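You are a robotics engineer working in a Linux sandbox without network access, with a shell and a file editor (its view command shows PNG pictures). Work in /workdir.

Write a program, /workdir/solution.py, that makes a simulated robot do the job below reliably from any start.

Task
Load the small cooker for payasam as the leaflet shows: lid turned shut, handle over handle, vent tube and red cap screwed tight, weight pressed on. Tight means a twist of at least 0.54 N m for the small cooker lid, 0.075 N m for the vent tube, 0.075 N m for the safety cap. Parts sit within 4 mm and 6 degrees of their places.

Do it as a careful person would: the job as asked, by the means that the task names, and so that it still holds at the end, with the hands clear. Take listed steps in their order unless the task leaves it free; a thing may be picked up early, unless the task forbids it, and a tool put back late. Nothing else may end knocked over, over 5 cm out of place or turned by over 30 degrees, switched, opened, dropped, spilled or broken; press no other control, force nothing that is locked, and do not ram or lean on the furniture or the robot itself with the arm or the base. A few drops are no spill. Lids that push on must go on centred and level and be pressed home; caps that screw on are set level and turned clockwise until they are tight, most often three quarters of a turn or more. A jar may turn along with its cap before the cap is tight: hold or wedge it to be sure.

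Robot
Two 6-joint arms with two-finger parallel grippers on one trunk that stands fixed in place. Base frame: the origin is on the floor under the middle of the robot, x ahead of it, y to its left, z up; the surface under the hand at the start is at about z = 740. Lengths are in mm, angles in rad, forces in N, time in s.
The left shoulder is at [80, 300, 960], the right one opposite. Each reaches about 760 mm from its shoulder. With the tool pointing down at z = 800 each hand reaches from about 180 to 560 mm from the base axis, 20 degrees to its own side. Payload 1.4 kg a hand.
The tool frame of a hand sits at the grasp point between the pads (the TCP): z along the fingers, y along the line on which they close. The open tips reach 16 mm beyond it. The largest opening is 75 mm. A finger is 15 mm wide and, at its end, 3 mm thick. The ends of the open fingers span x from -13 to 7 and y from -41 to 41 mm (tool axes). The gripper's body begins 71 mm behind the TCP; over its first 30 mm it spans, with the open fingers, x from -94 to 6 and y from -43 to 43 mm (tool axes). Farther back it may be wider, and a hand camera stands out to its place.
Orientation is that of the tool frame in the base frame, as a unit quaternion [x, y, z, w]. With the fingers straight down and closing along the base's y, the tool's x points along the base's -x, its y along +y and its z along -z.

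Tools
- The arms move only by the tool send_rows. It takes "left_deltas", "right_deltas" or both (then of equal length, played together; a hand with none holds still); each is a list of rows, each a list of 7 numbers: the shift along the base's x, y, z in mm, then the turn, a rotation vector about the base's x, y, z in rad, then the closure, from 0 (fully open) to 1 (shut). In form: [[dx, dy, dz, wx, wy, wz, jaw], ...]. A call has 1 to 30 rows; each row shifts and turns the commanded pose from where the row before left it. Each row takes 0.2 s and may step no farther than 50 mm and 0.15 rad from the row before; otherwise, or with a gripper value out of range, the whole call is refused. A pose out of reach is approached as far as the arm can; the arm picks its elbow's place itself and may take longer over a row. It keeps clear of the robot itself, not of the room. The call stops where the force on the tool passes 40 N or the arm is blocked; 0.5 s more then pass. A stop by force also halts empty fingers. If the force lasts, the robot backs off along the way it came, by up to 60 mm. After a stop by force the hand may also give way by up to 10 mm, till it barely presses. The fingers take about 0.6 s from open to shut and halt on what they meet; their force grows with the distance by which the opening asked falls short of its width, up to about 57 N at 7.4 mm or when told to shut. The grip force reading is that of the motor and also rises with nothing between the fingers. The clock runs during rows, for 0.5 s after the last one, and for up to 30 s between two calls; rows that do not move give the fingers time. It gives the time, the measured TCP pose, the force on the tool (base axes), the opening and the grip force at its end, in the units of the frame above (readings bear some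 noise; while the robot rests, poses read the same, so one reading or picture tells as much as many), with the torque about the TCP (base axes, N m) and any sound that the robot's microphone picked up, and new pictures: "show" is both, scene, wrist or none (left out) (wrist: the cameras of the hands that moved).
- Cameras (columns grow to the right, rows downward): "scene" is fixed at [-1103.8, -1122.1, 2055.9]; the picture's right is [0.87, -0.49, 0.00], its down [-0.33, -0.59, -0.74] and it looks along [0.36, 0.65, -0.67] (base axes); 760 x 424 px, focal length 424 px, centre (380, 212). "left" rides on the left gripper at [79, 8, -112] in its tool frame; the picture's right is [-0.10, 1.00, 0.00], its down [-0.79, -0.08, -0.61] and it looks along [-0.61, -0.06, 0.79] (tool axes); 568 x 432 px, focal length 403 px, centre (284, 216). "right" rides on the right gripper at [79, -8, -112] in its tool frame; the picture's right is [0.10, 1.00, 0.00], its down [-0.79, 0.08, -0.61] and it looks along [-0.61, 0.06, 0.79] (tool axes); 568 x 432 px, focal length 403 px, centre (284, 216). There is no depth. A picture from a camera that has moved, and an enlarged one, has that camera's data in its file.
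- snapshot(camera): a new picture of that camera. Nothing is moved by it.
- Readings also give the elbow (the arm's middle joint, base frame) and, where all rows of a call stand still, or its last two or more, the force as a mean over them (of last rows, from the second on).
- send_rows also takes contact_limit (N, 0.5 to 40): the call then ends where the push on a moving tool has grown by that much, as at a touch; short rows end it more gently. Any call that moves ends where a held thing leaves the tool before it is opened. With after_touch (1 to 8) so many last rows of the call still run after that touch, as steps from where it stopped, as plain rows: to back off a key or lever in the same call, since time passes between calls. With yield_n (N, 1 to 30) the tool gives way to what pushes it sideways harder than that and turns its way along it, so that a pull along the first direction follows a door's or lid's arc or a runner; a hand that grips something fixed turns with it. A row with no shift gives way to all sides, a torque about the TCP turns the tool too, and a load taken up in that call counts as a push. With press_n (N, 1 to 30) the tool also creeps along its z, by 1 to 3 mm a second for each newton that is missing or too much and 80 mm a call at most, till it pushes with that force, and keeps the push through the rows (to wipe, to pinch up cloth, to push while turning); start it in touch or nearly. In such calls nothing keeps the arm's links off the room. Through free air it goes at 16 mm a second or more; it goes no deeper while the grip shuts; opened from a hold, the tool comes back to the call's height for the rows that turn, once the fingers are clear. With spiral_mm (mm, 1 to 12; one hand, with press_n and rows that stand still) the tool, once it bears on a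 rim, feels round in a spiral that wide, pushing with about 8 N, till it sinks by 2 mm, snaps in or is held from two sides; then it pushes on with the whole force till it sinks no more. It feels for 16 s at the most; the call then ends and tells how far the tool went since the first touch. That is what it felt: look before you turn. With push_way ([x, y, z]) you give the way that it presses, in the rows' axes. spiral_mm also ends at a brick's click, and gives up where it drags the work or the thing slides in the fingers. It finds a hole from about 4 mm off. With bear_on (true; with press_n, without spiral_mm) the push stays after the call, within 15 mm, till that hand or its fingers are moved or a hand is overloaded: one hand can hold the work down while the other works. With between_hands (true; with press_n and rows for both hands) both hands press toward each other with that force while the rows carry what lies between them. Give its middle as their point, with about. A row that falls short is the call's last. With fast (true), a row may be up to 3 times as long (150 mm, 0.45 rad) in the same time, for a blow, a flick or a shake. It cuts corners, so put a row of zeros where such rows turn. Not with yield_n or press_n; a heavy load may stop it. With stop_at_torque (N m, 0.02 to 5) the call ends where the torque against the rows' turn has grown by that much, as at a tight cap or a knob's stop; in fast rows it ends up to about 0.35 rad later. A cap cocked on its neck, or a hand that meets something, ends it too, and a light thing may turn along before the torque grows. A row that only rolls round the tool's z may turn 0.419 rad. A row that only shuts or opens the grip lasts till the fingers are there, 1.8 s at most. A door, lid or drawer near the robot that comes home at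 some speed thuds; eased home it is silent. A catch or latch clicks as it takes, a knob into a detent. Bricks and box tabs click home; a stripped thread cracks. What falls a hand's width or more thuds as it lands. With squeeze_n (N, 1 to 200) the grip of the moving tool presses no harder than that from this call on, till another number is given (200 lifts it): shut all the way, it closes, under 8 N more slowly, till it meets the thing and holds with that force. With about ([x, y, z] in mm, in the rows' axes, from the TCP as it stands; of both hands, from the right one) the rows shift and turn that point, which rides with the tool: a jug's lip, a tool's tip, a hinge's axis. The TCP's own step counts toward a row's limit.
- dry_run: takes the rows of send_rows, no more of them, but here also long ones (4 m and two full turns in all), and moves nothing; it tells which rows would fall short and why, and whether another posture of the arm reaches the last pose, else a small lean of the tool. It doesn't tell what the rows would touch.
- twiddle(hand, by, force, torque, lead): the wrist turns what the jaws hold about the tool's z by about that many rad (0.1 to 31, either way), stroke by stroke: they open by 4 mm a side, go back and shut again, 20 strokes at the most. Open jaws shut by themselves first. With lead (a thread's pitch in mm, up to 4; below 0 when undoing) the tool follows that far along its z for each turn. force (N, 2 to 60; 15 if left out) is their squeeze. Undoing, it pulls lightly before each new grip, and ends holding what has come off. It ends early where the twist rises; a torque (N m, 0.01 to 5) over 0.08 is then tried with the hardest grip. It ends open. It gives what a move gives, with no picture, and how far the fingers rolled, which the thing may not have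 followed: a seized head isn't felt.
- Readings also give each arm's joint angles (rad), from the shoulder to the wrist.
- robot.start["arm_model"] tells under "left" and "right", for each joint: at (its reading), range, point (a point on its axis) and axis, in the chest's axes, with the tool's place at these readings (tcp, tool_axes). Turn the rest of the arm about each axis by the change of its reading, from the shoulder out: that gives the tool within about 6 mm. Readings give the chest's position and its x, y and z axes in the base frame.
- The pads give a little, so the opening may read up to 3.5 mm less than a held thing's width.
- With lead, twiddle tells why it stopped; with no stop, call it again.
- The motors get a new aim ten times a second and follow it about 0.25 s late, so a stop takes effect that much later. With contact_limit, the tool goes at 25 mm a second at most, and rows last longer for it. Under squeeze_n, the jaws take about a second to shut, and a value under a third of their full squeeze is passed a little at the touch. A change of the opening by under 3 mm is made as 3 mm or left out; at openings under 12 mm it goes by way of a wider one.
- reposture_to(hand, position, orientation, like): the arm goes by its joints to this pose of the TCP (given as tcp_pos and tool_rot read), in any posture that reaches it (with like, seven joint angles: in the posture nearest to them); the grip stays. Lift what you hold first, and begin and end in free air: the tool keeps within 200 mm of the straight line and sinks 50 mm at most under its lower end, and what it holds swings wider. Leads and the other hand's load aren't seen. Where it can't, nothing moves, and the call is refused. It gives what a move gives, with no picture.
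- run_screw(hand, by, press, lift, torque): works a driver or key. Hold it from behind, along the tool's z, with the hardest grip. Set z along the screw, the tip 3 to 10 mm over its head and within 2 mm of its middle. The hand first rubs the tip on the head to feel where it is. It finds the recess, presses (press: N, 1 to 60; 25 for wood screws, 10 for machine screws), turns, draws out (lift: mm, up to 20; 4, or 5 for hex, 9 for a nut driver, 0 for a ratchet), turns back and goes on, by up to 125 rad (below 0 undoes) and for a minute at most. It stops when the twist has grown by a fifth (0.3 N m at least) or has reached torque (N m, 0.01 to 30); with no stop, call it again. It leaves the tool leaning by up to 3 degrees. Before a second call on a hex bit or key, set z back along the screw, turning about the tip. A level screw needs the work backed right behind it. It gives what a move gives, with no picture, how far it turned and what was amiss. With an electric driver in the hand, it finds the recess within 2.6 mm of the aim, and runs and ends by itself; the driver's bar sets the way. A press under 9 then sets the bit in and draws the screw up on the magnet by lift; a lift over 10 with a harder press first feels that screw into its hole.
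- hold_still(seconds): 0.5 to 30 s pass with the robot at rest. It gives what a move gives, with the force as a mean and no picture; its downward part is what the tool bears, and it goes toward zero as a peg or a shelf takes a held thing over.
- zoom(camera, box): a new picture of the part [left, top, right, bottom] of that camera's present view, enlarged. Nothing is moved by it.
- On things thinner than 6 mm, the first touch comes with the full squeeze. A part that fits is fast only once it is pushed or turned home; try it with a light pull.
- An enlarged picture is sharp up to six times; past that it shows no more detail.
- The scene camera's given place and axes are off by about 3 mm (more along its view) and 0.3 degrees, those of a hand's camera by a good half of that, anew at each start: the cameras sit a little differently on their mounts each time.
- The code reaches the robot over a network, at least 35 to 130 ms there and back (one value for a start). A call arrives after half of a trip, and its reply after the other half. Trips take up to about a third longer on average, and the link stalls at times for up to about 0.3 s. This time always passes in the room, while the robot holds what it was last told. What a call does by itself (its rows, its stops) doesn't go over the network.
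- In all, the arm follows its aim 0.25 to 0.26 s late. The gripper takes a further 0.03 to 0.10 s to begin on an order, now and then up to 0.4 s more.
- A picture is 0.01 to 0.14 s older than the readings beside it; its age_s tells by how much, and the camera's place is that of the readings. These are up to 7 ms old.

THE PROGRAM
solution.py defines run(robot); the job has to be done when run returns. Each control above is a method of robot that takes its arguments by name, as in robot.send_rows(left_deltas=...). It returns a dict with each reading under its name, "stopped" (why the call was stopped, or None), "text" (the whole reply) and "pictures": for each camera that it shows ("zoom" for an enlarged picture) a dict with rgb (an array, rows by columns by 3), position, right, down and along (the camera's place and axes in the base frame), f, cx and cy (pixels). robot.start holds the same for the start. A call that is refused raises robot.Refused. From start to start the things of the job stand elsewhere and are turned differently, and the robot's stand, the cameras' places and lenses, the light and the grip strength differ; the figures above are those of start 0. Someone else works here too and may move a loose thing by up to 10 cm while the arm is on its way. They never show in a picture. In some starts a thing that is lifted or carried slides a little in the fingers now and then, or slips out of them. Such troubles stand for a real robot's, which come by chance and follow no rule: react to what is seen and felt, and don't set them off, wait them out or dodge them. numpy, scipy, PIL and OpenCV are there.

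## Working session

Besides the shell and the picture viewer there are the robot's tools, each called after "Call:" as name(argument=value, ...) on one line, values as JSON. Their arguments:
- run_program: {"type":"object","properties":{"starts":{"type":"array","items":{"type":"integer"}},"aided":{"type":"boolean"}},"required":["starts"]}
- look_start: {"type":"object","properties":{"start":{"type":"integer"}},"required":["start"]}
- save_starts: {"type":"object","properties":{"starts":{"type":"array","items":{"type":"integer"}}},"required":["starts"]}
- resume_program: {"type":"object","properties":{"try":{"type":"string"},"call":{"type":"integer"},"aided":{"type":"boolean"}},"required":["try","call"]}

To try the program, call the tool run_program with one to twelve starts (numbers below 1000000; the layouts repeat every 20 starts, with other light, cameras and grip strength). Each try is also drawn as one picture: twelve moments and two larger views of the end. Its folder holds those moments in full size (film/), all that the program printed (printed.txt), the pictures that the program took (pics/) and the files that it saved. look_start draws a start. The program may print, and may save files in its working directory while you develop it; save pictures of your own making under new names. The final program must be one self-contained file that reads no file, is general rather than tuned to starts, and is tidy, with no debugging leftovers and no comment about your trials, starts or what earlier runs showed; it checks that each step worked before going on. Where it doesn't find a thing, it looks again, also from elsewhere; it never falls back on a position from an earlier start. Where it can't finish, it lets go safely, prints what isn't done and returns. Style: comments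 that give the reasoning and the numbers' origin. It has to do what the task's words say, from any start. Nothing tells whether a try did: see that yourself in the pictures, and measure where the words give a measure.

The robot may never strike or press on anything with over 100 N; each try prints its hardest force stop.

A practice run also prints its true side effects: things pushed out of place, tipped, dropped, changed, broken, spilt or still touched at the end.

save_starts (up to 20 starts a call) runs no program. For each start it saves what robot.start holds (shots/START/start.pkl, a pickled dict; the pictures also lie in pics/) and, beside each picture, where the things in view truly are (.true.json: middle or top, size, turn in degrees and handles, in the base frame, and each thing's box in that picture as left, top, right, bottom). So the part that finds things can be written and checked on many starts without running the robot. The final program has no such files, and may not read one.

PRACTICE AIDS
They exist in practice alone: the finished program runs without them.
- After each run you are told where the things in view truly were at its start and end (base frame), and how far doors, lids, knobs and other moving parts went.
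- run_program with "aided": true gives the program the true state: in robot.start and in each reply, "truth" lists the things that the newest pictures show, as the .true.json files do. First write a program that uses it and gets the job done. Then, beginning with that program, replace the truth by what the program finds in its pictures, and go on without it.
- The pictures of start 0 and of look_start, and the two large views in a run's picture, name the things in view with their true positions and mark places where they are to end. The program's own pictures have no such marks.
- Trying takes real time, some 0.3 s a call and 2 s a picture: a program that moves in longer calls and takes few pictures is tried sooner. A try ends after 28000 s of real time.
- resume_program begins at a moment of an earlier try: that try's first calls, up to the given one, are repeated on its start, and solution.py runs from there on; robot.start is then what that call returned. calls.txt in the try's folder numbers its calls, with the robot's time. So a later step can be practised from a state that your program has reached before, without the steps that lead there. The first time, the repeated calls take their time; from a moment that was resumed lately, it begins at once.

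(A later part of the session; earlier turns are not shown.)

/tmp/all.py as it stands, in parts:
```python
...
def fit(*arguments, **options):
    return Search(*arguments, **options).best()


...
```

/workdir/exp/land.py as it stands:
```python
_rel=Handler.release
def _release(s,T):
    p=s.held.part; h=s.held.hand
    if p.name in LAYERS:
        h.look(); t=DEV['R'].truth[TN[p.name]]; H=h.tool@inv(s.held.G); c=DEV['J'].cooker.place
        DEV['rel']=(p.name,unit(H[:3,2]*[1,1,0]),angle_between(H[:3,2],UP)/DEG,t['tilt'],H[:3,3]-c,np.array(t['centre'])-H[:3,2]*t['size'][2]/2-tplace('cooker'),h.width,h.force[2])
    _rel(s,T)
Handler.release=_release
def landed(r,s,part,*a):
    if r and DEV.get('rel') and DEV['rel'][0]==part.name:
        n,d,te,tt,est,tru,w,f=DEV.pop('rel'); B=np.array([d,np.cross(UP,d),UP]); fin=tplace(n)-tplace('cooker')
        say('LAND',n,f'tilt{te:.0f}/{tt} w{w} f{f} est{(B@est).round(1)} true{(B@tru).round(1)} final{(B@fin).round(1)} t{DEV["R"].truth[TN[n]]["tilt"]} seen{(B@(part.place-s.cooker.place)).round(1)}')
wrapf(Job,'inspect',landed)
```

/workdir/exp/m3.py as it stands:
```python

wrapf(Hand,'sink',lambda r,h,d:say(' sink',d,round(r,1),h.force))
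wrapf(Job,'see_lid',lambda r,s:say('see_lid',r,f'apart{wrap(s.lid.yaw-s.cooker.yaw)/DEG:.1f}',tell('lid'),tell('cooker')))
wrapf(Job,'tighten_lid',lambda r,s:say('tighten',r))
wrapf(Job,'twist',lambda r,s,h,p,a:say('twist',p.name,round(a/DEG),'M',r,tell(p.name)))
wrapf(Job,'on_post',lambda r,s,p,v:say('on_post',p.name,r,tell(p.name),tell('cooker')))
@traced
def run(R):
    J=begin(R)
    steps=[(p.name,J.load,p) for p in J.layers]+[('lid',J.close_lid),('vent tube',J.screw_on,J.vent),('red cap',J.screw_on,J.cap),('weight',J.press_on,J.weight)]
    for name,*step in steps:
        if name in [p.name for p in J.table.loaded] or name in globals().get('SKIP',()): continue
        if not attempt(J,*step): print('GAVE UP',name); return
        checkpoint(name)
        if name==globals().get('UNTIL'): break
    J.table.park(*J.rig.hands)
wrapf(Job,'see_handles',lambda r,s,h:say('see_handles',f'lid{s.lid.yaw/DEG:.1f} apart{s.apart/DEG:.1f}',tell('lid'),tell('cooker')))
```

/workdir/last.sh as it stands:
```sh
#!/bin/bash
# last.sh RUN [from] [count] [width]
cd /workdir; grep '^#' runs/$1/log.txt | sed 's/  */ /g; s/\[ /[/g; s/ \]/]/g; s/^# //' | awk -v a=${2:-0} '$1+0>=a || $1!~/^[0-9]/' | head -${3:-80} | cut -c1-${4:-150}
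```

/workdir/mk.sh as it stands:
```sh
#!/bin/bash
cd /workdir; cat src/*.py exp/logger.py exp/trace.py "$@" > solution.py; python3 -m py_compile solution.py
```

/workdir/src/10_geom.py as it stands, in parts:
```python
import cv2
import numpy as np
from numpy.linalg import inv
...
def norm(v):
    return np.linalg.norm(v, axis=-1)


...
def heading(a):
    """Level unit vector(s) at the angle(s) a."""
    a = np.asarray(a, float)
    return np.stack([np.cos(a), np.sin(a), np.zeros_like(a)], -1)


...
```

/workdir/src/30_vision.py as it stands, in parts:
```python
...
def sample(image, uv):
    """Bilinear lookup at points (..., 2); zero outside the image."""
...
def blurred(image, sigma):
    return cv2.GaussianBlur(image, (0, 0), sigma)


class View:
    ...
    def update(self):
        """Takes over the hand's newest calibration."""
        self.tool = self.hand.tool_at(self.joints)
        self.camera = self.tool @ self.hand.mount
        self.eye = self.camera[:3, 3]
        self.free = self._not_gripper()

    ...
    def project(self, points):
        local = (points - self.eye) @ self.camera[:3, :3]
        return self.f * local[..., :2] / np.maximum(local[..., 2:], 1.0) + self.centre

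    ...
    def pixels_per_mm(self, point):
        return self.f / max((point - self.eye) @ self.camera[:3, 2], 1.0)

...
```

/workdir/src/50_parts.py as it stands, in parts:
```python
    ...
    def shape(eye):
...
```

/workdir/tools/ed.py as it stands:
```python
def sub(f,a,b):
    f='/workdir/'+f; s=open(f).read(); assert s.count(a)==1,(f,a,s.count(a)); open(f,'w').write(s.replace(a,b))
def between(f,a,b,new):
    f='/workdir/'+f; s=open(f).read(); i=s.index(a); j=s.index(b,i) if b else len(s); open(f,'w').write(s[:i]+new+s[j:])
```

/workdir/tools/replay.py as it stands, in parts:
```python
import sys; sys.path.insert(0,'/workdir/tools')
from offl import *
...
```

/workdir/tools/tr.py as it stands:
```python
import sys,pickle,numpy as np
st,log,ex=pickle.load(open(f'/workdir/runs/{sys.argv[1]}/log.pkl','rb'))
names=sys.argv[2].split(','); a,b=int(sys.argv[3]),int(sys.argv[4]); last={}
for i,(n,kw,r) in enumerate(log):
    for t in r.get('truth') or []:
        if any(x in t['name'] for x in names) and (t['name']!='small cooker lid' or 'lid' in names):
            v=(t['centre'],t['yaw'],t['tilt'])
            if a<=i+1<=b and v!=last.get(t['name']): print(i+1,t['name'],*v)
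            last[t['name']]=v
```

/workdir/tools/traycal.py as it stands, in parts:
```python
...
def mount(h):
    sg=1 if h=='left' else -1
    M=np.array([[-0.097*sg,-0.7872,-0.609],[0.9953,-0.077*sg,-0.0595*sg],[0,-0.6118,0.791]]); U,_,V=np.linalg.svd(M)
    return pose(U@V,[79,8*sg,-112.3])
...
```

```bash
cd /workdir; sed -n '/^class View/,$p' src/30_vision.py
```

```text
class View:
    """A hand camera's picture with the joint angles at which it was taken."""

    def __init__(self, hand, picture):
        self.hand, self.joints, self.opening = hand, hand.joints, hand.width
        self.rgb = picture["rgb"].astype(np.float32)
        self.f, self.centre = picture["f"], np.array([picture["cx"], picture["cy"]]) - 0.5
        self.whole = hand.whole
        # The square root evens out edges in light and shade.
        root = np.sqrt(blurred(self.rgb, 0.7) + 4)
        self.slope = np.concatenate([cv2.Scharr(root, -1, 1, 0), cv2.Scharr(root, -1, 0, 1)], 2) / 32
        self._edge_maps = {}
        self.update()

    def update(self):
        """Takes over the hand's newest calibration."""
        self.tool = self.hand.tool_at(self.joints)
        self.camera = self.tool @ self.hand.mount
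        self.eye = self.camera[:3, 3]
        self.free = self._not_gripper()

    def _not_gripper(self):
        free = np.ones(self.rgb.shape[:2], np.uint8)
        scale = self.f / self.whole["f"]
        free[max(0, int(self.centre[1] + (RACK_ROW - self.whole["cy"]) * scale)):] = 0
        for s in (1, -1):
            outline = np.vstack([FINGER_FRONT[::-1], FINGER_BACK, [[7, 0, -71]]]) + [0, self.opening / 2, 0]
            polygon = np.round(self.project(apply(self.tool, outline * [1, s, 1]))).astype(np.int32)
            cv2.fillPoly(free, [polygon], 0)
            cv2.polylines(free, [polygon], True, 0, int(10 * scale))
        free[[0, 1, -2, -1]], free[:, [0, 1, -2, -1]] = 0, 0
        return free.astype(np.float32)

    def project(self, points):
        local = (points - self.eye) @ self.camera[:3, :3]
        return self.f * local[..., :2] / np.maximum(local[..., 2:], 1.0) + self.centre

    def local_rays(self, uv):
        return np.concatenate([(uv - self.centre) / self.f, np.ones(np.shape(uv)[:-1] + (1,))], -1)

    def on_plane(self, uv, z):
        d = self.local_rays(np.asarray(uv, float)) @ self.camera[:3, :3].T
        return self.eye + d * (z - self.eye[2]) / np.minimum(d[..., 2:], -0.02)

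    def pixels_per_mm(self, point):
        return self.f / max((point - self.eye) @ self.camera[:3, 2], 1.0)

    def sees(self, points):
        return sample(self.free, self.project(points)) > 0.99

    def greenness(self, sigma=0.8):
        """(G - R) / (G + R): about 0.2 on the trays, -0.16 on the wood and 0 on steel and rubber."""
        c = blurred(self.rgb, sigma)
        return (c[..., 1] - c[..., 0]) / (c[..., 1] + c[..., 0] + 8)

    def edge_map(self, sigma):
        """Edge strength (0 to 1) times the cosine and sine of twice the edge's angle, blurred."""
        sigma = 2.0 ** round(np.log2(max(sigma, 0.5)))
        if not self._edge_maps:
            gx, gy = self.slope[..., :3], self.slope[..., 3:]
            xx, yy, xy = (gx * gx).sum(2), (gy * gy).sum(2), (gx * gy).sum(2)
            self._edge_maps[0.5] = np.dstack([xx - yy, 2 * xy]) * (self.free / (xx + yy + 0.6))[..., None]
        if sigma not in self._edge_maps:
            self._edge_maps[sigma] = blurred(self._edge_maps[0.5], sigma)
        return self._edge_maps[sigma]

    def agreement(self, points, tangents, blur_mm):
        """How well the picture's edges lie along the given ones, point by point."""
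        uv = self.project(points)
        t = unit(self.project(points + tangents) - uv)
        found = sample(self.edge_map(blur_mm * self.pixels_per_mm(points.reshape(-1, 3).mean(0))), uv)
        return found[..., 0] * (t[..., 1] ** 2 - t[..., 0] ** 2) - found[..., 1] * 2 * t[..., 0] * t[..., 1]

    def closeness(self, points, tangents, reach_mm):
        """Point by point the strength of the best edge within reach that runs about the given way.

        Unlike agreement, this makes no more of a bundle of streaks than of one outline.
        """
        size = 2 * int(reach_mm * self.pixels_per_mm(points.reshape(-1, 3).mean(0))) + 1
        if ("reach", size) not in self._edge_maps:
            edges, disc = self.edge_map(0.5), cv2.getStructuringElement(cv2.MORPH_ELLIPSE, (size, size))
            strength = norm(edges)
            self._edge_maps["reach", size] = np.array([cv2.dilate(strength * (edges @ way[:2] > 0.85 * strength), disc)
                                                       for way in heading(np.arange(12) * np.pi / 6)])
        uv = self.project(points)
        twice = 2 * bearing(self.project(points + tangents) - uv) + np.pi
        u, v = np.moveaxis(np.clip(np.round(uv), 0, np.array(self.free.shape[::-1]) - 1).astype(int), -1, 0)
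        return self._edge_maps["reach", size][np.round(twice / (np.pi / 6)).astype(int) % 12, v, u]

    def nearest_edges(self, points, tangents, window):
        """For each point the edge found across it within window pixels: its place, normal and whether there is one."""
        uv = self.project(points)
        t = unit(self.project(points + tangents) - uv)
        normal = np.stack([t[:, 1], -t[:, 0]], 1)
        steps = np.arange(-window - 0.5, window + 0.75, 0.5)
        across = uv[:, None] + normal[:, None] * steps[:, None]
        gx, gy = (sample(np.ascontiguousarray(self.slope[..., k:k + 3]), across) for k in (0, 3))
        g = cv2.GaussianBlur(norm(gx * normal[:, None, :1] + gy * normal[:, None, 1:]), (3, 1), 0)
        peak = (g[:, 1:-1] > g[:, 2:]) & (g[:, 1:-1] >= g[:, :-2]) & (g[:, 1:-1] > 0.3)
        merit = peak * np.sqrt(g[:, 1:-1]) * np.exp(-(steps[1:-1] / window) ** 2)
        k, rows = merit.argmax(1) + 1, np.arange(len(uv))
        a, b, c = g[rows, k - 1], g[rows, k], g[rows, k + 1]
        offset = steps[k] + 0.25 * (a - c) / np.minimum(a - 2 * b + c, -1e-6)
        return uv + normal * offset[:, None], normal, merit.max(1) > 0


# ---------------------------------------------------------------- fitting shapes to edges
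# A shape is a function of the eye's place in the thing's own frame. It gives the points and
# tangents of the edges seen from there, as an array (n, 2, 3).

def ring(radius, z=0.0, spacing=5.0, centre=(0, 0)):
    a = np.linspace(0, 2 * np.pi, max(24, int(2 * np.pi * radius / spacing)), endpoint=False)
    return np.stack([radius * heading(a) + [*centre, z], heading(a + np.pi / 2)], 1)


def segment(a, b, spacing=4.0):
    a, b = np.array(a, float), np.array(b, float)
    n = max(2, int(norm(b - a) / spacing))
    return np.stack([a + (b - a) * ((np.arange(n) + 0.5) / n)[:, None], np.tile(unit(b - a), (n, 1))], 1)


def polyline(points, spacing=4.0):
    return np.concatenate([segment(a, b, spacing) for a, b in zip(points[:-1], points[1:])])


def seen_edges(shape, view, T, hidden):
    edges = shape(apply(inv(T), view.eye))
    points, tangents = apply(T, edges[:, 0]), edges[:, 1] @ T[:3, :3].T
    keep = view.sees(points)
    if hidden is not None:
        keep &= ~hidden(view, points)
    return points[keep], tangents[keep]


class Fit:
    """A fitted pose, with the points of the shape that are in view and which of them lie on edges."""

    def __init__(self, T, points, hits):
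        self.T, self.place, self.points, self.hits = T, T[:3, 3], points, hits
        self.count = int(hits.sum())
        self.support = self.count / (len(hits) + 3)


class Search:
    """Seeks the pose near a guess at which a shape's edges lie on those in the views.

    shifts (mm) and turns (degrees, about the point about) tell how far off the guess may be along
    the base's axes. grain is the size of the finest detail in mm. A pose is given as six numbers x.
    """

    def __init__(self, shape, views, guess, shifts, turns=(0, 0, 0), about=None, hidden=None, grain=0.5):
        self.shape, self.views, self.guess, self.hidden, self.grain = shape, views, guess, hidden, grain
        self.about = guess[:3, 3] if about is None else about
        self.spread = np.maximum(np.concatenate([shifts, np.array(turns) * DEG]), 1e-6)
        self.random = np.random.default_rng(0)

    def placed(self, x):
        return shifted(turned(self.guess, x[3:], self.about), x[:3])

    def edges(self, x):
        seen = [(view, *seen_edges(self.shape, view, self.placed(x), self.hidden)) for view in self.views]
        return [entry for entry in seen if len(entry[1])]

    def ranked(self, x, scatter, count, smear):
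        """Random poses round x, best first, and the blur at which they were told apart."""
        trials = x + self.random.standard_normal((count, 6)) @ scatter.T
        turn = (Rotation.from_rotvec(trials[:, 3:]).as_matrix() @ rot(x[3:]).T).transpose(0, 2, 1)
        score, blur, edges = -0.002 * ((trials / self.spread) ** 2).sum(1), self.grain, self.edges(x)
        total = sum(len(points) for _, points, _ in edges)
        stride = total // 180 + 1
        for view, points, tangents in edges:
            moved = (points[::stride] - self.about - x[:3]) @ turn + self.about + trials[:, None, :3]
            blur = max(self.grain, smear * np.sqrt(((moved - points[::stride]) ** 2).sum(2).mean()))
            score += view.agreement(moved, tangents[::stride] @ turn, blur).sum(1) * stride / total * (blur / self.grain) ** 0.5
        return trials[np.argsort(-score)], blur

    def narrow(self, x, scatter, rounds):
        """A random search that draws closer round its best finds round by round."""
        for _ in range(rounds):
            best, blur = self.ranked(x, scatter, 400, 0.25)
            x = best[:8].mean(0)
            scatter = np.linalg.cholesky(np.cov(best[:25].T) * 1.2 + np.diag((0.02 * self.spread) ** 2))
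            if blur <= self.grain:
                break
        return x

    def polish(self, x):
        """Least squares on the nearest edges."""
        for window in (2.0, 1.5, 1.2, 1.2):
            normal_matrix, gradient = np.diag(self.spread ** -2.0), -x / self.spread ** 2
            tried, misses = np.zeros((0, 3)), np.zeros(0)
            for view, points, tangents in self.edges(x):
                pixel = max(1.0, 0.4 * self.grain * view.pixels_per_mm(points.mean(0)))
                edge, normal, found = view.nearest_edges(points, tangents, window * pixel)
                uv = view.project(points)
                miss = np.where(found, ((edge - uv) * normal).sum(1) / pixel, 9.0)
                moves = [*np.eye(3), *(np.cross(axis, points - self.about - x[:3]) for axis in np.eye(3))]
                J = np.stack([((view.project(points + 1e-3 * m) - uv) * normal).sum(1) for m in moves], 1) * 1e3 / pixel
                # Neighbouring points err together, so each counts as if it were good to a whole pixel.
                weight = found / (1 + (miss / 0.5) ** 2) ** 2
                normal_matrix += J.T @ (J * weight[:, None])
                gradient += J.T @ (miss * weight)
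                tried, misses = np.vstack([tried, points]), np.append(misses, miss)
            x = x + np.linalg.solve(normal_matrix, gradient)
        return Fit(self.placed(x), tried, np.abs(misses) < 0.6)

    def best(self):
        """A rim has edges side by side, and the first find may lie on the wrong one: so try round it, too."""
        first = self.narrow(np.zeros(6), np.diag(self.spread), 9)
        reach = np.minimum(self.spread, np.repeat([5 * self.grain, 2 * DEG], 3))
        trials, starts = self.ranked(first, np.diag(reach), 1500, 0.0)[0][:40], [first]
        for trial in trials:
            if len(starts) < 4 and min(norm((trial - start)[:2]) for start in starts) > 2 * self.grain:
                starts.append(self.narrow(trial, np.diag(0.3 * reach), 2))
        return max(map(self.polish, starts), key=lambda found: found.support)


def fit(*arguments, **options):
    return Search(*arguments, **options).best()
```

```bash
cd /workdir; head -12 src/10_geom.py; grep -n "\.slope\|_edge_maps" src/*.py exp/trace.py tools/*.py | grep -v "^src/30" | cut -c1-140; cat > /tmp/e.py <<'E'
import sys; sys.path.insert(0,'/workdir/tools')
from ed import *
f='src/30_vision.py'
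between(f,'''    """A hand camera's picture with the joint''','''    def update(self):''','''    """A hand camera's picture with the joint angles at which it was taken.

    The maps made from it take many times its memory, so only the latest ones are kept.
    """

    def __init__(self, hand, picture):
        self.hand, self.joints, self.opening = hand, hand.joints, hand.width
        self.pixels, self.whole = picture["rgb"], hand.whole
        self.f, self.centre = picture["f"], np.array([picture["cx"], picture["cy"]]) - 0.5
        self.update()

    @property
    def rgb(self):
        return self.pixels.astype(np.float32)

''')
sub(f,'free = np.ones(self.rgb.shape[:2], np.uint8)','free = np.ones(self.pixels.shape[:2], np.uint8)')
between(f,'''    def edge_map(self, sigma):''','''    def agreement''','''    @lru_cache(1)
    def slopes(self):
        """How each colour changes along the rows and along the columns. The square root evens out edges in light and shade."""
        root = np.sqrt(blurred(self.rgb, 0.7) + 4)
        return cv2.Scharr(root, -1, 1, 0) / 32, cv2.Scharr(root, -1, 0, 1) / 32

    @lru_cache(10)
    def edge_map(self, sigma):
        """Edge strength (0 to 1) times the cosine and sine of twice the edge's angle, blurred if sigma is over half a pixel."""
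        if sigma > 0.5:
            return blurred(self.edge_map(0.5), sigma)
        gx, gy = self.slopes()
        xx, yy, xy = (gx * gx).sum(2), (gy * gy).sum(2), (gx * gy).sum(2)
        return np.dstack([xx - yy, 2 * xy]) * (self.free / (xx + yy + 0.6))[..., None]

    @lru_cache(2)
    def edges_by_way(self, size):
        """For each of twelve directions, the strength of the best edge that runs about that way in a disc of size pixels."""
        edges, disc = self.edge_map(0.5), cv2.getStructuringElement(cv2.MORPH_ELLIPSE, (size, size))
        strength = norm(edges)
        return np.array([cv2.dilate(strength * (edges @ way[:2] > 0.85 * strength), disc) for way in heading(np.arange(12) * np.pi / 6)])

''')
sub(f,'''        found = sample(self.edge_map(blur_mm * self.pixels_per_mm(points.reshape(-1, 3).mean(0))), uv)
''','''        sigma = max(blur_mm * self.pixels_per_mm(points.reshape(-1, 3).mean(0)), 0.5)
        found = sample(self.edge_map(2.0 ** round(np.log2(sigma))), uv)
''')
between(f,'''        if ("reach", size) not in''','''        uv = self.project(points)
        twice''','')
sub(f,'self._edge_maps["reach", size][np.round','self.edges_by_way(size)[np.round')
sub(f,'''(sample(np.ascontiguousarray(self.slope[..., k:k + 3]), across) for k in (0, 3))''','(sample(slope, across) for slope in self.slopes())')
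sub('src/10_geom.py','import cv2\n','from functools import lru_cache\n\nimport cv2\n')
E
python3 /tmp/e.py; head -8 src/10_geom.py; python3 tools/mem.py 051_start114 53
```

```text
import cv2
import numpy as np
from numpy.linalg import inv
from scipy.optimize import least_squares
from scipy.spatial import cKDTree
from scipy.spatial.transform import Rotation

DEG = np.pi / 180
UP = np.array([0.0, 0.0, 1.0])
DOWN = np.diag([-1.0, 1.0, -1.0])  # fingers down, closing along y, camera toward the robot
TABLE = 740.0                      # given by the task
TRAY_FLOOR = 744.0
src/40_calib.py:66:                              free=np.ones_like(view.free), _edge_maps={})
tools/meas.py:17:        gx,gy=(sample(np.ascontiguousarray(v.slope[...,k:k+3]),uv) for k in (0,3))
from functools import lru_cache

import cv2
import numpy as np
from numpy.linalg import inv
from scipy.optimize import least_squares
from scipy.spatial import cKDTree
from scipy.spatial.transform import Rotation
imports 100
log 135
26 send_rows 10 10
39 send_rows 41 142
end 53
30.43726110458374 rss 263 294
```

```bash
cd /workdir; sed -n 1,110p src/40_calib.py
```

```text
# ---------------------------------------------------------------- calibration

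TRAY_HALF, TRAY_CORNER, TRAY_RIM = np.array([150.0, 210.0]), 15.0, 750.0
HOME = {"left": np.array([308.0, 300.0, 1010.0]), "right": np.array([308.0, -300.0, 1010.0])}


def tray_outline(view):
    """Rays to the points of a picture where green borders on wood."""
    green = view.greenness()
    contours, _ = cv2.findContours((green > 0.02).astype(np.uint8), cv2.RETR_LIST, cv2.CHAIN_APPROX_NONE)
    uv = np.concatenate([np.zeros((0, 2))] + [c[::6, 0] for c in contours if len(c) > 60])
    if not len(uv):
        return np.zeros((0, 3))
    inward = unit(sample(np.dstack(np.gradient(blurred(green, 2))[::-1]), uv))
    keep = sample(cv2.erode(view.free, np.ones((9, 9))), uv) > 0.99
    for distance in (3, 12):
        keep &= (sample(green, uv + distance * inward) > 0.1) & (sample(green, uv - 0.8 * distance * inward) < -0.06)
    for _ in range(2):
        rise = np.maximum(sample(green, uv + 0.5 * inward) - sample(green, uv - 0.5 * inward), 0.02)
        uv = uv - inward * np.clip((sample(green, uv) - 0.02) / rise, -1, 1)[:, None]
    return view.local_rays(uv[keep])


def outside_tray(points, tray, inset=0.0):
    """Signed distance of points from the outline of a tray (x, y, yaw), seen from above."""
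    local = np.abs((points[..., :2] - tray[:2]) @ Rz(tray[2])[:2, :2]) - (TRAY_HALF - TRAY_CORNER - inset)
    return norm(np.maximum(local, 0)) + np.minimum(local.max(-1), 0) - TRAY_CORNER


def outline_misses(camera, rays, trays):
    """By what angle the rays miss the nearer tray's outline: its rim, or its foot if that shows."""
    d = rays @ camera[:3, :3].T
    rim, foot = ((z - camera[2, 3]) / np.minimum(d[:, 2], -0.05) for z in (TRAY_RIM, TABLE))
    misses = np.array([np.minimum(outside_tray(camera[:3, 3] + d * rim[:, None], tray) / rim,
                                  outside_tray(camera[:3, 3] + d * foot[:, None], tray, 1.7) / foot) for tray in trays])
    return misses[np.abs(misses).argmin(0), np.arange(len(rays))]


def rough_tray(views, side):
    """Middle of the tray on that hand's side: where a tray's area covers the most green."""
    xs, ys = np.arange(100, 900, 10.0), np.arange(-900, 900, 10.0)
    ground = np.stack([*np.meshgrid(xs, ys, indexing="ij"), np.full((len(xs), len(ys)), TRAY_FLOOR)], -1)
    votes = np.zeros(ground.shape[:2], np.float32)
    for view in views:
        green = sample(view.greenness() * view.free, view.project(ground))
        votes += 1.0 * (green > 0.1) - 1.0 * (green < -0.1)
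    cover = cv2.blur(np.sign(votes), (42, 30))
    cover[:, (ys < 0) if side == "left" else (ys > -100)] = 0
    i, j = np.unravel_index(blurred(cover, 1.5).argmax(), cover.shape)
    if cover[i, j] < 0.1:
        raise Trouble(f"no tray in sight on the {side}")
    return np.array([xs[i], ys[j], 0.0])


def calibrate_mount(hand, views):
    """Finds how the camera sits on its mount from where it sees the open fingers."""
    seen = [FINGER_FRONT[:-1], FINGER_BACK[:3]]
    outline = np.concatenate([polyline((part + [0, FULL_OPENING / 2, 0]) * [1, s, 1], 2.0)
                              for part in seen for s in (1, -1)])
    frames = []
    for view in views:
        frame = View.__new__(View)
        frame.__dict__.update(view.__dict__, camera=hand.mount, eye=hand.mount[:3, 3],
                              free=np.ones_like(view.free), _edge_maps={})
        frames.append(frame)
    found = fit(lambda eye: outline, frames, np.eye(4), (1.2, 1.2, 1.2), (0.1, 0.1, 0.1), about=hand.mount[:3, 3])
    hand.mount = inv(found.T) @ hand.mount
    return found


def calibrate(rig, views, trays):
    """Fits both arms' joint offsets and the trays' places to the outlines in the views.

    Gives the trays and the median miss in pixels. The priors follow the task's words: the wrist
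    is off by degrees, the tool's place only by millimetres, least so in the starting posture.
    """
    outlines = [tray_outline(view) for view in views]
    spread = np.array([0.5, 0.5, 0.5, 4, 4, 4]) * DEG
    mounts = [hand.mount for hand in rig.hands]
    homes = [inverse(hand.side, pose(DOWN, HOME[hand.side])) for hand in rig.hands]

    def take(x):
        for hand, own, mount, home in zip(rig.hands, x[:28].reshape(2, 14), mounts, homes):
            hand.offsets = own[:6] * spread
            tilt = pose(rot([*(DEG * own[6:8]), 0]))
            place = (tilt @ forward(hand.side, home + hand.offsets))[:3, 3]
            hand.stand = shifted(tilt, HOME[hand.side] - place + 2.5 * own[8:11])
            hand.mount, hand.drift = mount @ pose(rot(0.15 * DEG * own[11:])), 0.0
        return np.array(trays) + x[28:].reshape(2, 3) * [50, 50, 0.1]

    def misses(x):
        placed = take(x)
        return [view.f * outline_misses(view.hand.tool_at(view.joints) @ view.hand.mount, rays, placed)
                for view, rays in zip(views, outlines)]

    def cost(x, scale):
        # All points of a view share its pose's error, so a view counts as about eight readings.
        robust = [np.sign(m) * np.sqrt(np.log1p((m / scale) ** 2) * 8 / max(len(m), 40)) for m in misses(x)]
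        return np.concatenate(robust + [x * min(1.0, 3.0 / scale)])

    x = np.zeros(34)
    for scale in (30, 10, 3, 1):
        x = least_squares(cost, x, args=(scale,), method="lm", max_nfev=8 * 35).x
    worst = max(np.median(np.abs(np.concatenate([m for m, view in zip(misses(x), views) if view.hand is hand])))
                for hand in rig.hands)
    for view in views:
        view.update()
    return take(x), worst
```

```bash
cd /workdir; ./last.sh 051_start110 338 75 135 | grep -v "large lid $" | head -50;  python3 tools/tr.py 051_start110 "small cooker,small cooker lid" 335 610 | head -20
```

```text
338 fit fit_large body l s0.54 n43 d[-0.76 -0.87 -0.06] tilt0.0 
338 fit fit_large body l s0.61 n262 d[-0.46 0.11 0.19] tilt0.0 
341 fit fit_large lid l s0.67 n111 d[0.88 0.82 -1.27] tilt0.0 err[3.95 -0.13 -1.27]
341 fit fit_large lid l s0.68 n111 d[0.88 0.8 -1.3] tilt0.1 err[3.95 -0.14 -1.3]
343 fit fit_large lid l s0.66 n118 d[0.5 -1.05 -0.52] tilt0.0 err[4.44 -1.19 -0.52]
343 fit fit_large lid l s0.73 n128 d[-0.09 -0.96 -0.62] tilt0.3 err[3.86 -1.1 -0.62]
346 lower 0.9 [-2. 0.9 5.6]
347 sink 3 0.8 [-4. 0.6 10.9]
348 grip 6.7 [-3.2 0.9 9.]
350 fit regard lid l s0.66 n114 d[-2.03 0.05 -0.25] tilt1.3 err[4.4 -0.8 0.71]
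351 TROUBLE the left hand was stopped on its way (stopped in row 28 (left hand): the held thing left the tool; the commanded pose is no
356 fit fit_large lid r s0.11 n24 d[-17.39 -3.84 0.69] tilt0.0 err[-23.78 -105.15 -76.31]
356 fit fit_large lid r s0.11 n27 d[-0.08 -0.18 0.55] tilt0.0 err[-23.86 -105.33 -75.76]
356 fit fit_large lid r s0.18 n39 d[-11.72 -5.54 14.21] tilt6.8 err[-18.12 -106.85 -62.79]
356 fit fit_large lid r s0.21 n51 d[-0.26 0.55 0.46] tilt6.5 err[-18.38 -106.31 -62.33]
356 large lid None
356 large lid None
356 large lid None
356 large lid None
394 large lid None
394 large lid None
394 large lid None
394 large lid None
394 TROUBLE the lid is nowhere to be seen
431 large cooker None
431 large lid None
433 TROUBLE the right hand was stopped on its way (stopped in row 25 (right hand): the force on the tool passed its limit at 41 N (the 
436 fit fit_large lid r s0.11 n28 d[2.1 9.31 1.4] tilt0.0 err[-11.14 -84.49 -76.6]
436 fit fit_large lid r s0.20 n49 d[-0.11 -0.11 0.12] tilt0.0 err[-11.25 -84.59 -76.49]
436 fit fit_large lid r s0.14 n36 d[-2.01 8.8 6.43] tilt6.6 err[-15.26 -84.99 -71.57]
436 fit fit_large lid r s0.20 n49 d[-0.49 -0.22 0.22] tilt6.3 err[-15.75 -85.21 -71.35]
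436 large lid None
436 large lid None
436 large lid None
436 large lid None
474 large lid None
474 large lid None
474 large lid None
474 large lid None
474 TROUBLE the lid is nowhere to be seen
511 large cooker None
511 large lid None
516 small vent tube s0.71 n172 tilt90 err [6.15 4.18 1.67]
516 small weight
521 small weight s0.71 n127 tilt90 err [5.32 0.23 -1.08]
525 small red cap s0.59 n82 tilt0 err [6.8 0.85 -1.26]
528 fit fit_large lid r s0.09 n21 d[-8.89 -3.54 0.67] tilt0.0 err[-22.13 -97.34 -77.33]
528 fit fit_large lid r s0.15 n32 d[-0.11 -0.2 0.16] tilt0.0 err[-22.24 -97.54 -77.17]
528 fit fit_large lid r s0.13 n30 d[-10.22 -7.09 -3.3] tilt3.8 err[-23.47 -100.89 -81.3]
528 fit fit_large lid r s0.13 n29 d[-0.09 -0.25 -0.19] tilt3.8 err[-23.56 -101.13 -81.49]
```

```bash
cd /workdir; sed -i 's/free=np.ones_like(view.free), _edge_maps={})/free=np.ones_like(view.free))/' src/40_calib.py; python3 - <<'E'
import sys; sys.path.insert(0,'/workdir/tools')
from ed import *
between('src/40_calib.py','''    frames = []
''','''    found = fit(lambda''','''    frames = [copy(view) for view in views]
    for frame in frames:  # the same pictures, taken in the tool's frame and with the fingers not masked
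        frame.camera, frame.eye, frame.free = hand.mount, hand.mount[:3, 3], np.ones_like(frame.free)
''')
sub('src/40_calib.py','''    hand.mount = inv(found.T) @ hand.mount
    return found
''','''    hand.mount = inv(found.T) @ hand.mount
''')
sub('src/10_geom.py','from functools import lru_cache\n','from copy import copy\nfrom functools import lru_cache\n')
E
grep -E "^35[0-6] " runs/051_start110/log.txt | cut -c1-200; python3 tools/tr.py 051_start110 "small cooker,small cooker lid" 335 610 | head -20; python3 tools/pics.py 051_start110 3 0.7 350 356 436 528 560 564
```

```text
350 t912.8 send_rows left {'left_deltas': 1, 'show': 'wrist'} p[449.7, 262.3, 832.7] F[-0.5, 0.8, -5.0] M[0.07, 0.0, 0.0] w6.7 g53.8  
351 t920.1 send_rows left {'left_deltas': 30} p[355.7, -133.2, 965.1] F[-1.9, 2.3, -1.0] M[-0.05, 0.0, 0.0] w0.0 g40.9 stopped in row 28 (left hand): the held thing left the tool; the commanded pose i
352 t921.6 send_rows left {'left_deltas': 1} p[354.4, -131.6, 962.1] F[1.4, -1.9, 0.9] M[0.02, -0.02, 0.01] w8.0 g0.1  
353 t928.1 send_rows left {'left_deltas': 27} p[301.7, 397.2, 1010.1] F[-0.1, -0.2, -0.2] M[-0.02, -0.01, -0.03] w8.0 g0.1  
354 t929.1 send_rows right {'right_deltas': 1} p[296.2, -433.6, 1014.1] F[-0.3, -0.4, 0.8] M[-0.01, 0.0, -0.02] w74.9 g0.1  
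355 t936.0 send_rows right {'right_deltas': 30} p[312.3, -119.4, 922.9] F[0.8, 0.1, 3.5] M[0.1, -0.06, 0.0] w74.9 g0.1  
356 t937.0 send_rows right {'right_deltas': 1, 'show': 'wrist'} p[312.3, -119.4, 922.9] F[0.4, 0.1, 3.3] M[0.07, -0.1, -0.06] w74.9 g0.1  
[350, 356, 436, 528]
```

View /workdir/pics/a.png

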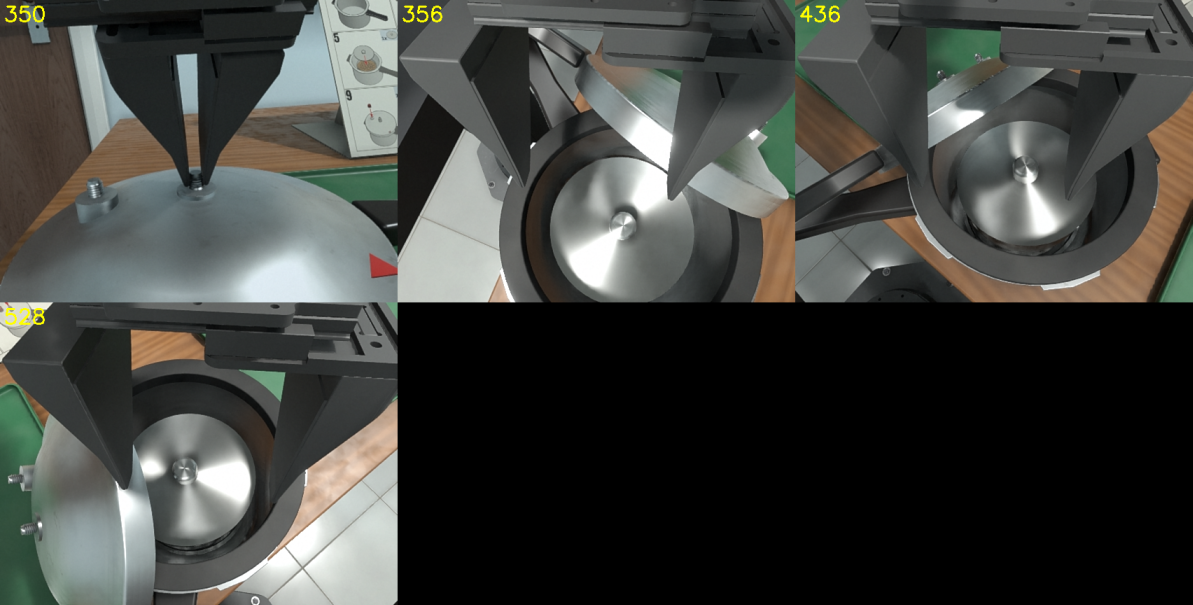

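```bash
cd /workdir; for d in runs/0[3-5]*; do f=$d/log.txt; [ -f $f ] || continue; grep -E "TROUBLE.*(slipped|left the tool|does not hang)" $f | while read l; do n=$(echo $l | cut -d' ' -f2); p=$(grep -E "^$n " $f | grep -oE "p\[[^]]*\]" | head -1); part=$(grep -E "^# [0-9]+ +fit regard|^# [0-9]+ plan" $f | awk -v n=$n '$2<=n' | tail -1 | sed 's/  */ /g' | cut -d' ' -f3-6); echo "$(basename $d) $n $(echo $l | cut -d' ' -f4-9) $p | $part | $(grep -c GAVE $d/printed.txt)"; done; done | cut -c1-170; ls -d runs/04[3-9]* runs/05* | wc -l
```

```text
030_start0 97 the grid slipped out of the p[360.1, -100.9, 796.8] | fit regard grid r | 0
030_start1 101 the left hand was stopped on p[384.2, 28.2, 1044.2] | fit regard grid l | 0
034_start0 92 the grid does not hang in p[435.8, 74.7, 815.8] | fit regard grid r | 0
034_start0 123 the grid does not hang in p[437.6, 74.0, 816.3] | fit regard grid r | 0
034_start1 306 the gasket does not hang in p[443.8, -577.8, 810.6] | fit regard gasket r | 0
034_start1 334 the gasket does not hang in p[456.3, -557.1, 807.7] | fit regard gasket r | 0
034_start1 362 the gasket does not hang in p[442.7, -579.4, 809.4] | fit regard gasket r | 0
034_start1 399 the gasket does not hang in p[416.6, -201.1, 911.4] | fit regard gasket r | 0
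034_start5 96 the grid does not hang in p[509.9, 109.6, 818.6] | fit regard grid l | 0
034_start5 221 the jaggery pan slipped out of p[504.5, -367.5, 824.9] | plan jaggery pan right | 0
039_start3 272 the jaggery pan slipped out of p[510.9, -314.2, 828.8] | plan jaggery pan right | 0
039_start3 291 the jaggery pan slipped out of p[517.7, -321.4, 829.9] | plan jaggery pan right | 0
039_start5 100 the grid slipped out of the p[512.2, 109.5, 817.8] | plan grid left 1.94 | 0
039_start5 125 the left hand was stopped on p[319.1, 3.3, 989.1] | fit regard grid l | 0
043_start34 95 the grid does not hang in p[591.7, 259.3, 806.9] | fit regard grid l | 0
043_start41 374 the lid does not hang in p[291.0, -69.9, 988.8] | fit regard lid l | 0
043_start47 310 the lid does not hang in p[249.7, -48.2, 985.6] | fit regard lid l | 0
046_start53 211 the jaggery pan slipped out of p[463.5, -320.2, 834.7] | plan jaggery pan right | 0
046_start53 232 the right hand was stopped on p[461.0, -326.8, 926.3] | fit regard jaggery pan | 0
046_start61 111 the left hand was stopped on p[358.9, 14.4, 993.6] | fit regard grid l | 1
046_start64 161 the right hand was stopped on p[401.2, -406.6, 925.6] | fit regard dal pan | 1
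046_start67 107 the grid slipped out of the p[551.1, 128.4, 797.7] | plan grid left 1.94 | 1
046_start68 88 the grid slipped out of the p[590.1, 136.6, 813.4] | plan grid left 1.83 | 0
046_start68 906 the right hand was stopped on p[425.9, -308.6, 911.8] | plan weight right 2.51 | 0
046_start68 907 the weight slipped out of the p[424.2, -309.1, 810.3] | plan weight right 2.51 | 0
050_start65 219 the pan cover slipped out of p[346.0, 53.0, 814.2] | plan pan cover left | 0
050_start87 91 the left hand was stopped on p[543.7, 137.9, 916.4] | fit regard grid l | 0
051_start110 351 the left hand was stopped on p[355.7, -133.2, 965.1] | fit regard lid l | 1
051_start113 93 the grid slipped out of the p[407.3, 91.8, 807.8] | plan grid right 1.94 | 0
39
```

```bash
cd /workdir; for x in "100 215" "100 380" "100 615"; do set -- $x; echo "== $1"; ./last.sh 051_start$1 $2 60 130 | awk '{print} /TROUBLE/{getline; print; exit}' | tail -8; done; python3 tools/tr.py 051_start100 "pan cover" 200 240 | head -4;  python3 tools/tr.py 050_start81 "pan cover" 280 320 | head -4; python3 tools/tr.py 051_start100 "vent tube,whistle weight" 370 660 | head -24
```

```text
== 100
215 inspect pan cover False
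219 fit fit_large body l s0.89 n128 d[0.48 -1. -0.03] tilt0.0 
219 fit fit_large body l s0.88 n127 d[0.48 -1.01 -0.02] tilt0.2 
219 plan pan cover right 3.00 pick[296. 27. 773.] z[0. 0. -1.] place[344. -148. 846.] z[0. 0. -1.] w19.0
223 fit fit_large body r s0.15 n16 d[-4.99 -15.36 -3.24] tilt0.0 
223 fit fit_large body r s0.17 n18 d[-8.36 -13.74 -3.43] tilt2.8 
223 TROUBLE the pan cover is not where it was
226 fit fit_large cooker r s0.84 n208 d[-0.48 0.33 -0.41] tilt0.0 err[1.01 -2.1 -0.41]
== 100
382 fit measure vent tube r s0.27 n60 d[-1.88 -0.32 1.65] tilt91.4 err[3.13 -0.51 1.28]
387 fit measure vent tube r s0.76 n187 d[0.87 0.73 1.13] tilt90.1 err[4.05 1.26 1.13]
387 fit measure vent tube r s0.19 n44 d[-1.21 0.63 -0.45] tilt89.5 err[2.84 0.73 -0.28]
390 lower 1.1 [-2.8 -1.1 0.3]
391 grip 18.9 [1. 1.8 0.9]
397 lower 13.3 [-1.1 -1.1 3.5]
397 TROUBLE the vent tube met something on its way down
403 lower 2.2 [-1.3 0.1 0.2]
== 100
619 fit measure weight r s0.70 n141 d[2.28 -0.01 -0.13] tilt89.9 err[5.54 -1.78 0.42]
619 fit measure weight r s0.34 n59 d[5.12 8.09 4.49] tilt88.8 err[8.41 6.32 5.37]
623 fit measure weight r s0.68 n136 d[0.07 -0.6 -0.21] tilt89.9 err[5.61 -2.37 0.29]
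623 fit measure weight r s0.29 n47 d[3.05 7.25 2.87] tilt88.3 err[8.51 5.47 3.86]
626 lower 1.0 [0.1 0.3 3.3]
627 grip 30.2 [1.1 2.5 5.]
627 TROUBLE the fingers did not close on the weight as they should
632 fit fit_large lid r s0.74 n137 d[0.11 0.04 -0.34] tilt0.0 err[1.15 -1.29 -0.34]
222 pan cover [306.0, 57.0, 757.0] 84.0 0
300 pan cover [423.0, 30.0, 757.0] -7.0 0
391 vent tube [561.0, -338.0, 752.0] 156.0 90
392 vent tube [562.0, -338.0, 796.0] 156.0 90
393 vent tube [426.0, -336.0, 809.0] -143.0 21
394 vent tube [428.0, -336.0, 785.0] -143.0 20
395 vent tube [428.0, -336.0, 775.0] -143.0 20
396 vent tube [428.0, -337.0, 777.0] -143.0 18
397 vent tube [428.0, -337.0, 778.0] -143.0 18
398 vent tube [428.0, -336.0, 791.0] -143.0 18
399 vent tube [565.0, -335.0, 799.0] 157.0 90
400 vent tube [560.0, -337.0, 772.0] 154.0 90
401 vent tube [561.0, -338.0, 761.0] 154.0 90
402 vent tube [560.0, -338.0, 752.0] 155.0 90
403 vent tube [563.0, -338.0, 753.0] 155.0 90
404 vent tube [565.0, -339.0, 750.0] 152.0 90
405 vent tube [565.0, -339.0, 750.0] 154.0 90
427 vent tube [565.0, -342.0, 753.0] -12.0 89
428 vent tube [562.0, -342.0, 794.0] -12.0 89
429 vent tube [426.0, -336.0, 808.0] -115.0 20
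431 vent tube [428.0, -336.0, 781.0] -115.0 19
432 vent tube [427.0, -335.0, 770.0] -115.0 19
433 vent tube [426.0, -335.0, 764.0] -115.0 19
434 vent tube [427.0, -335.0, 762.0] -115.0 19
435 vent tube [424.0, -340.0, 760.0] -116.0 0
452 vent tube [424.0, -339.0, 760.0] -116.0 0
```

```bash
cd /workdir; grep -E "^39[3-7] " runs/051_start100/log.txt | cut -c1-230; ./last.sh 051_start100 375 8 150 | grep plan | tail -1; ./last.sh 051_start100 610 30 150 | grep -E "plan|grip|lower" | head -8;  python3 tools/tr.py 051_start100 "whistle weight" 600 660 | head -8
```

```text
393 t946.2 send_rows right {'right_deltas': 30} p[415.3, -341.4, 804.2] F[1.3, 0.3, -0.2] M[0.0, 0.0, -0.02] w18.9 g22.4  
394 t948.0 send_rows right {'right_deltas': 4, 'contact_limit': 10} p[417.2, -339.7, 780.2] F[-1.1, -0.1, 1.2] M[-0.02, -0.01, 0.0] w18.9 g22.5  
395 t949.5 send_rows right {'right_deltas': 4, 'contact_limit': 10} p[416.9, -340.6, 769.6] F[-2.9, -0.2, 4.3] M[-0.37, 0.4, -0.09] w18.9 g22.6  
396 t950.8 send_rows right {'right_deltas': 4, 'contact_limit': 10} p[417.0, -340.1, 771.8] F[-1.2, -0.8, 2.8] M[-0.31, 0.13, -0.08] w18.9 g22.3 stopped in row 3 (right hand): the force on the tool changed by as much as was asked;
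397 t952.3 send_rows right {'right_deltas': 4, 'contact_limit': 18} p[416.9, -340.2, 772.1] F[-1.1, -1.1, 3.5] M[-0.39, 0.19, -0.08] w18.9 g22.1 stopped in row 4 (right hand): the force on the tool changed by as much as was asked;
378 plan vent tube right 0.41 pick[565. -340. 764.] z[-0.16 -0.35 -0.92] place[426. -345. 766.] z[0.47 0.56 -0.68] w20
615 plan weight right 1.80 pick[227. -457. 761.] z[-0.19 -0.68 -0.71] place[417. -384. 769.] z[0.4 0.47 -0.79] w25.0
626 lower 1.0 [0.1 0.3 3.3]
627 grip 30.2 [1.1 2.5 5.]
638 plan weight right 0.87 pick[222. -458. 764.] z[0.05 -0.62 -0.78] place[411. -380. 770.] z[0.71 0. -0.7] w25.0
649 lower 1.0 [0.6 0.6 1.6]
650 grip 24.1 [-0.8 1. 2.2]
658 lower 2.8 [-0.7 -0.4 2.9]
664 plan weight right 2.71 pick[422. -381. 763.] z[0. 0. -1.] place[347. -141. 930.] z[0. 0. -1.] w25.0
627 whistle weight [222.0, -462.0, 753.0] 51.0 90
628 whistle weight [220.0, -462.0, 752.0] 171.0 90
650 whistle weight [222.0, -463.0, 753.0] 142.0 92
651 whistle weight [219.0, -460.0, 794.0] -179.0 90
652 whistle weight [418.0, -380.0, 904.0] -169.0 7
653 whistle weight [417.0, -381.0, 806.0] -169.0 7
654 whistle weight [420.0, -380.0, 783.0] -170.0 6
655 whistle weight [420.0, -379.0, 770.0] -169.0 7
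```

```bash
cd /workdir; ./mk.sh exp/land.py exp/m3.py; python3 tools/mem.py 051_start114 53 | tail -2; rm -rf runs/051_start{103,108,117,118,119}/pics
```

```text
end 53
30.505507707595825 rss 268 300
```

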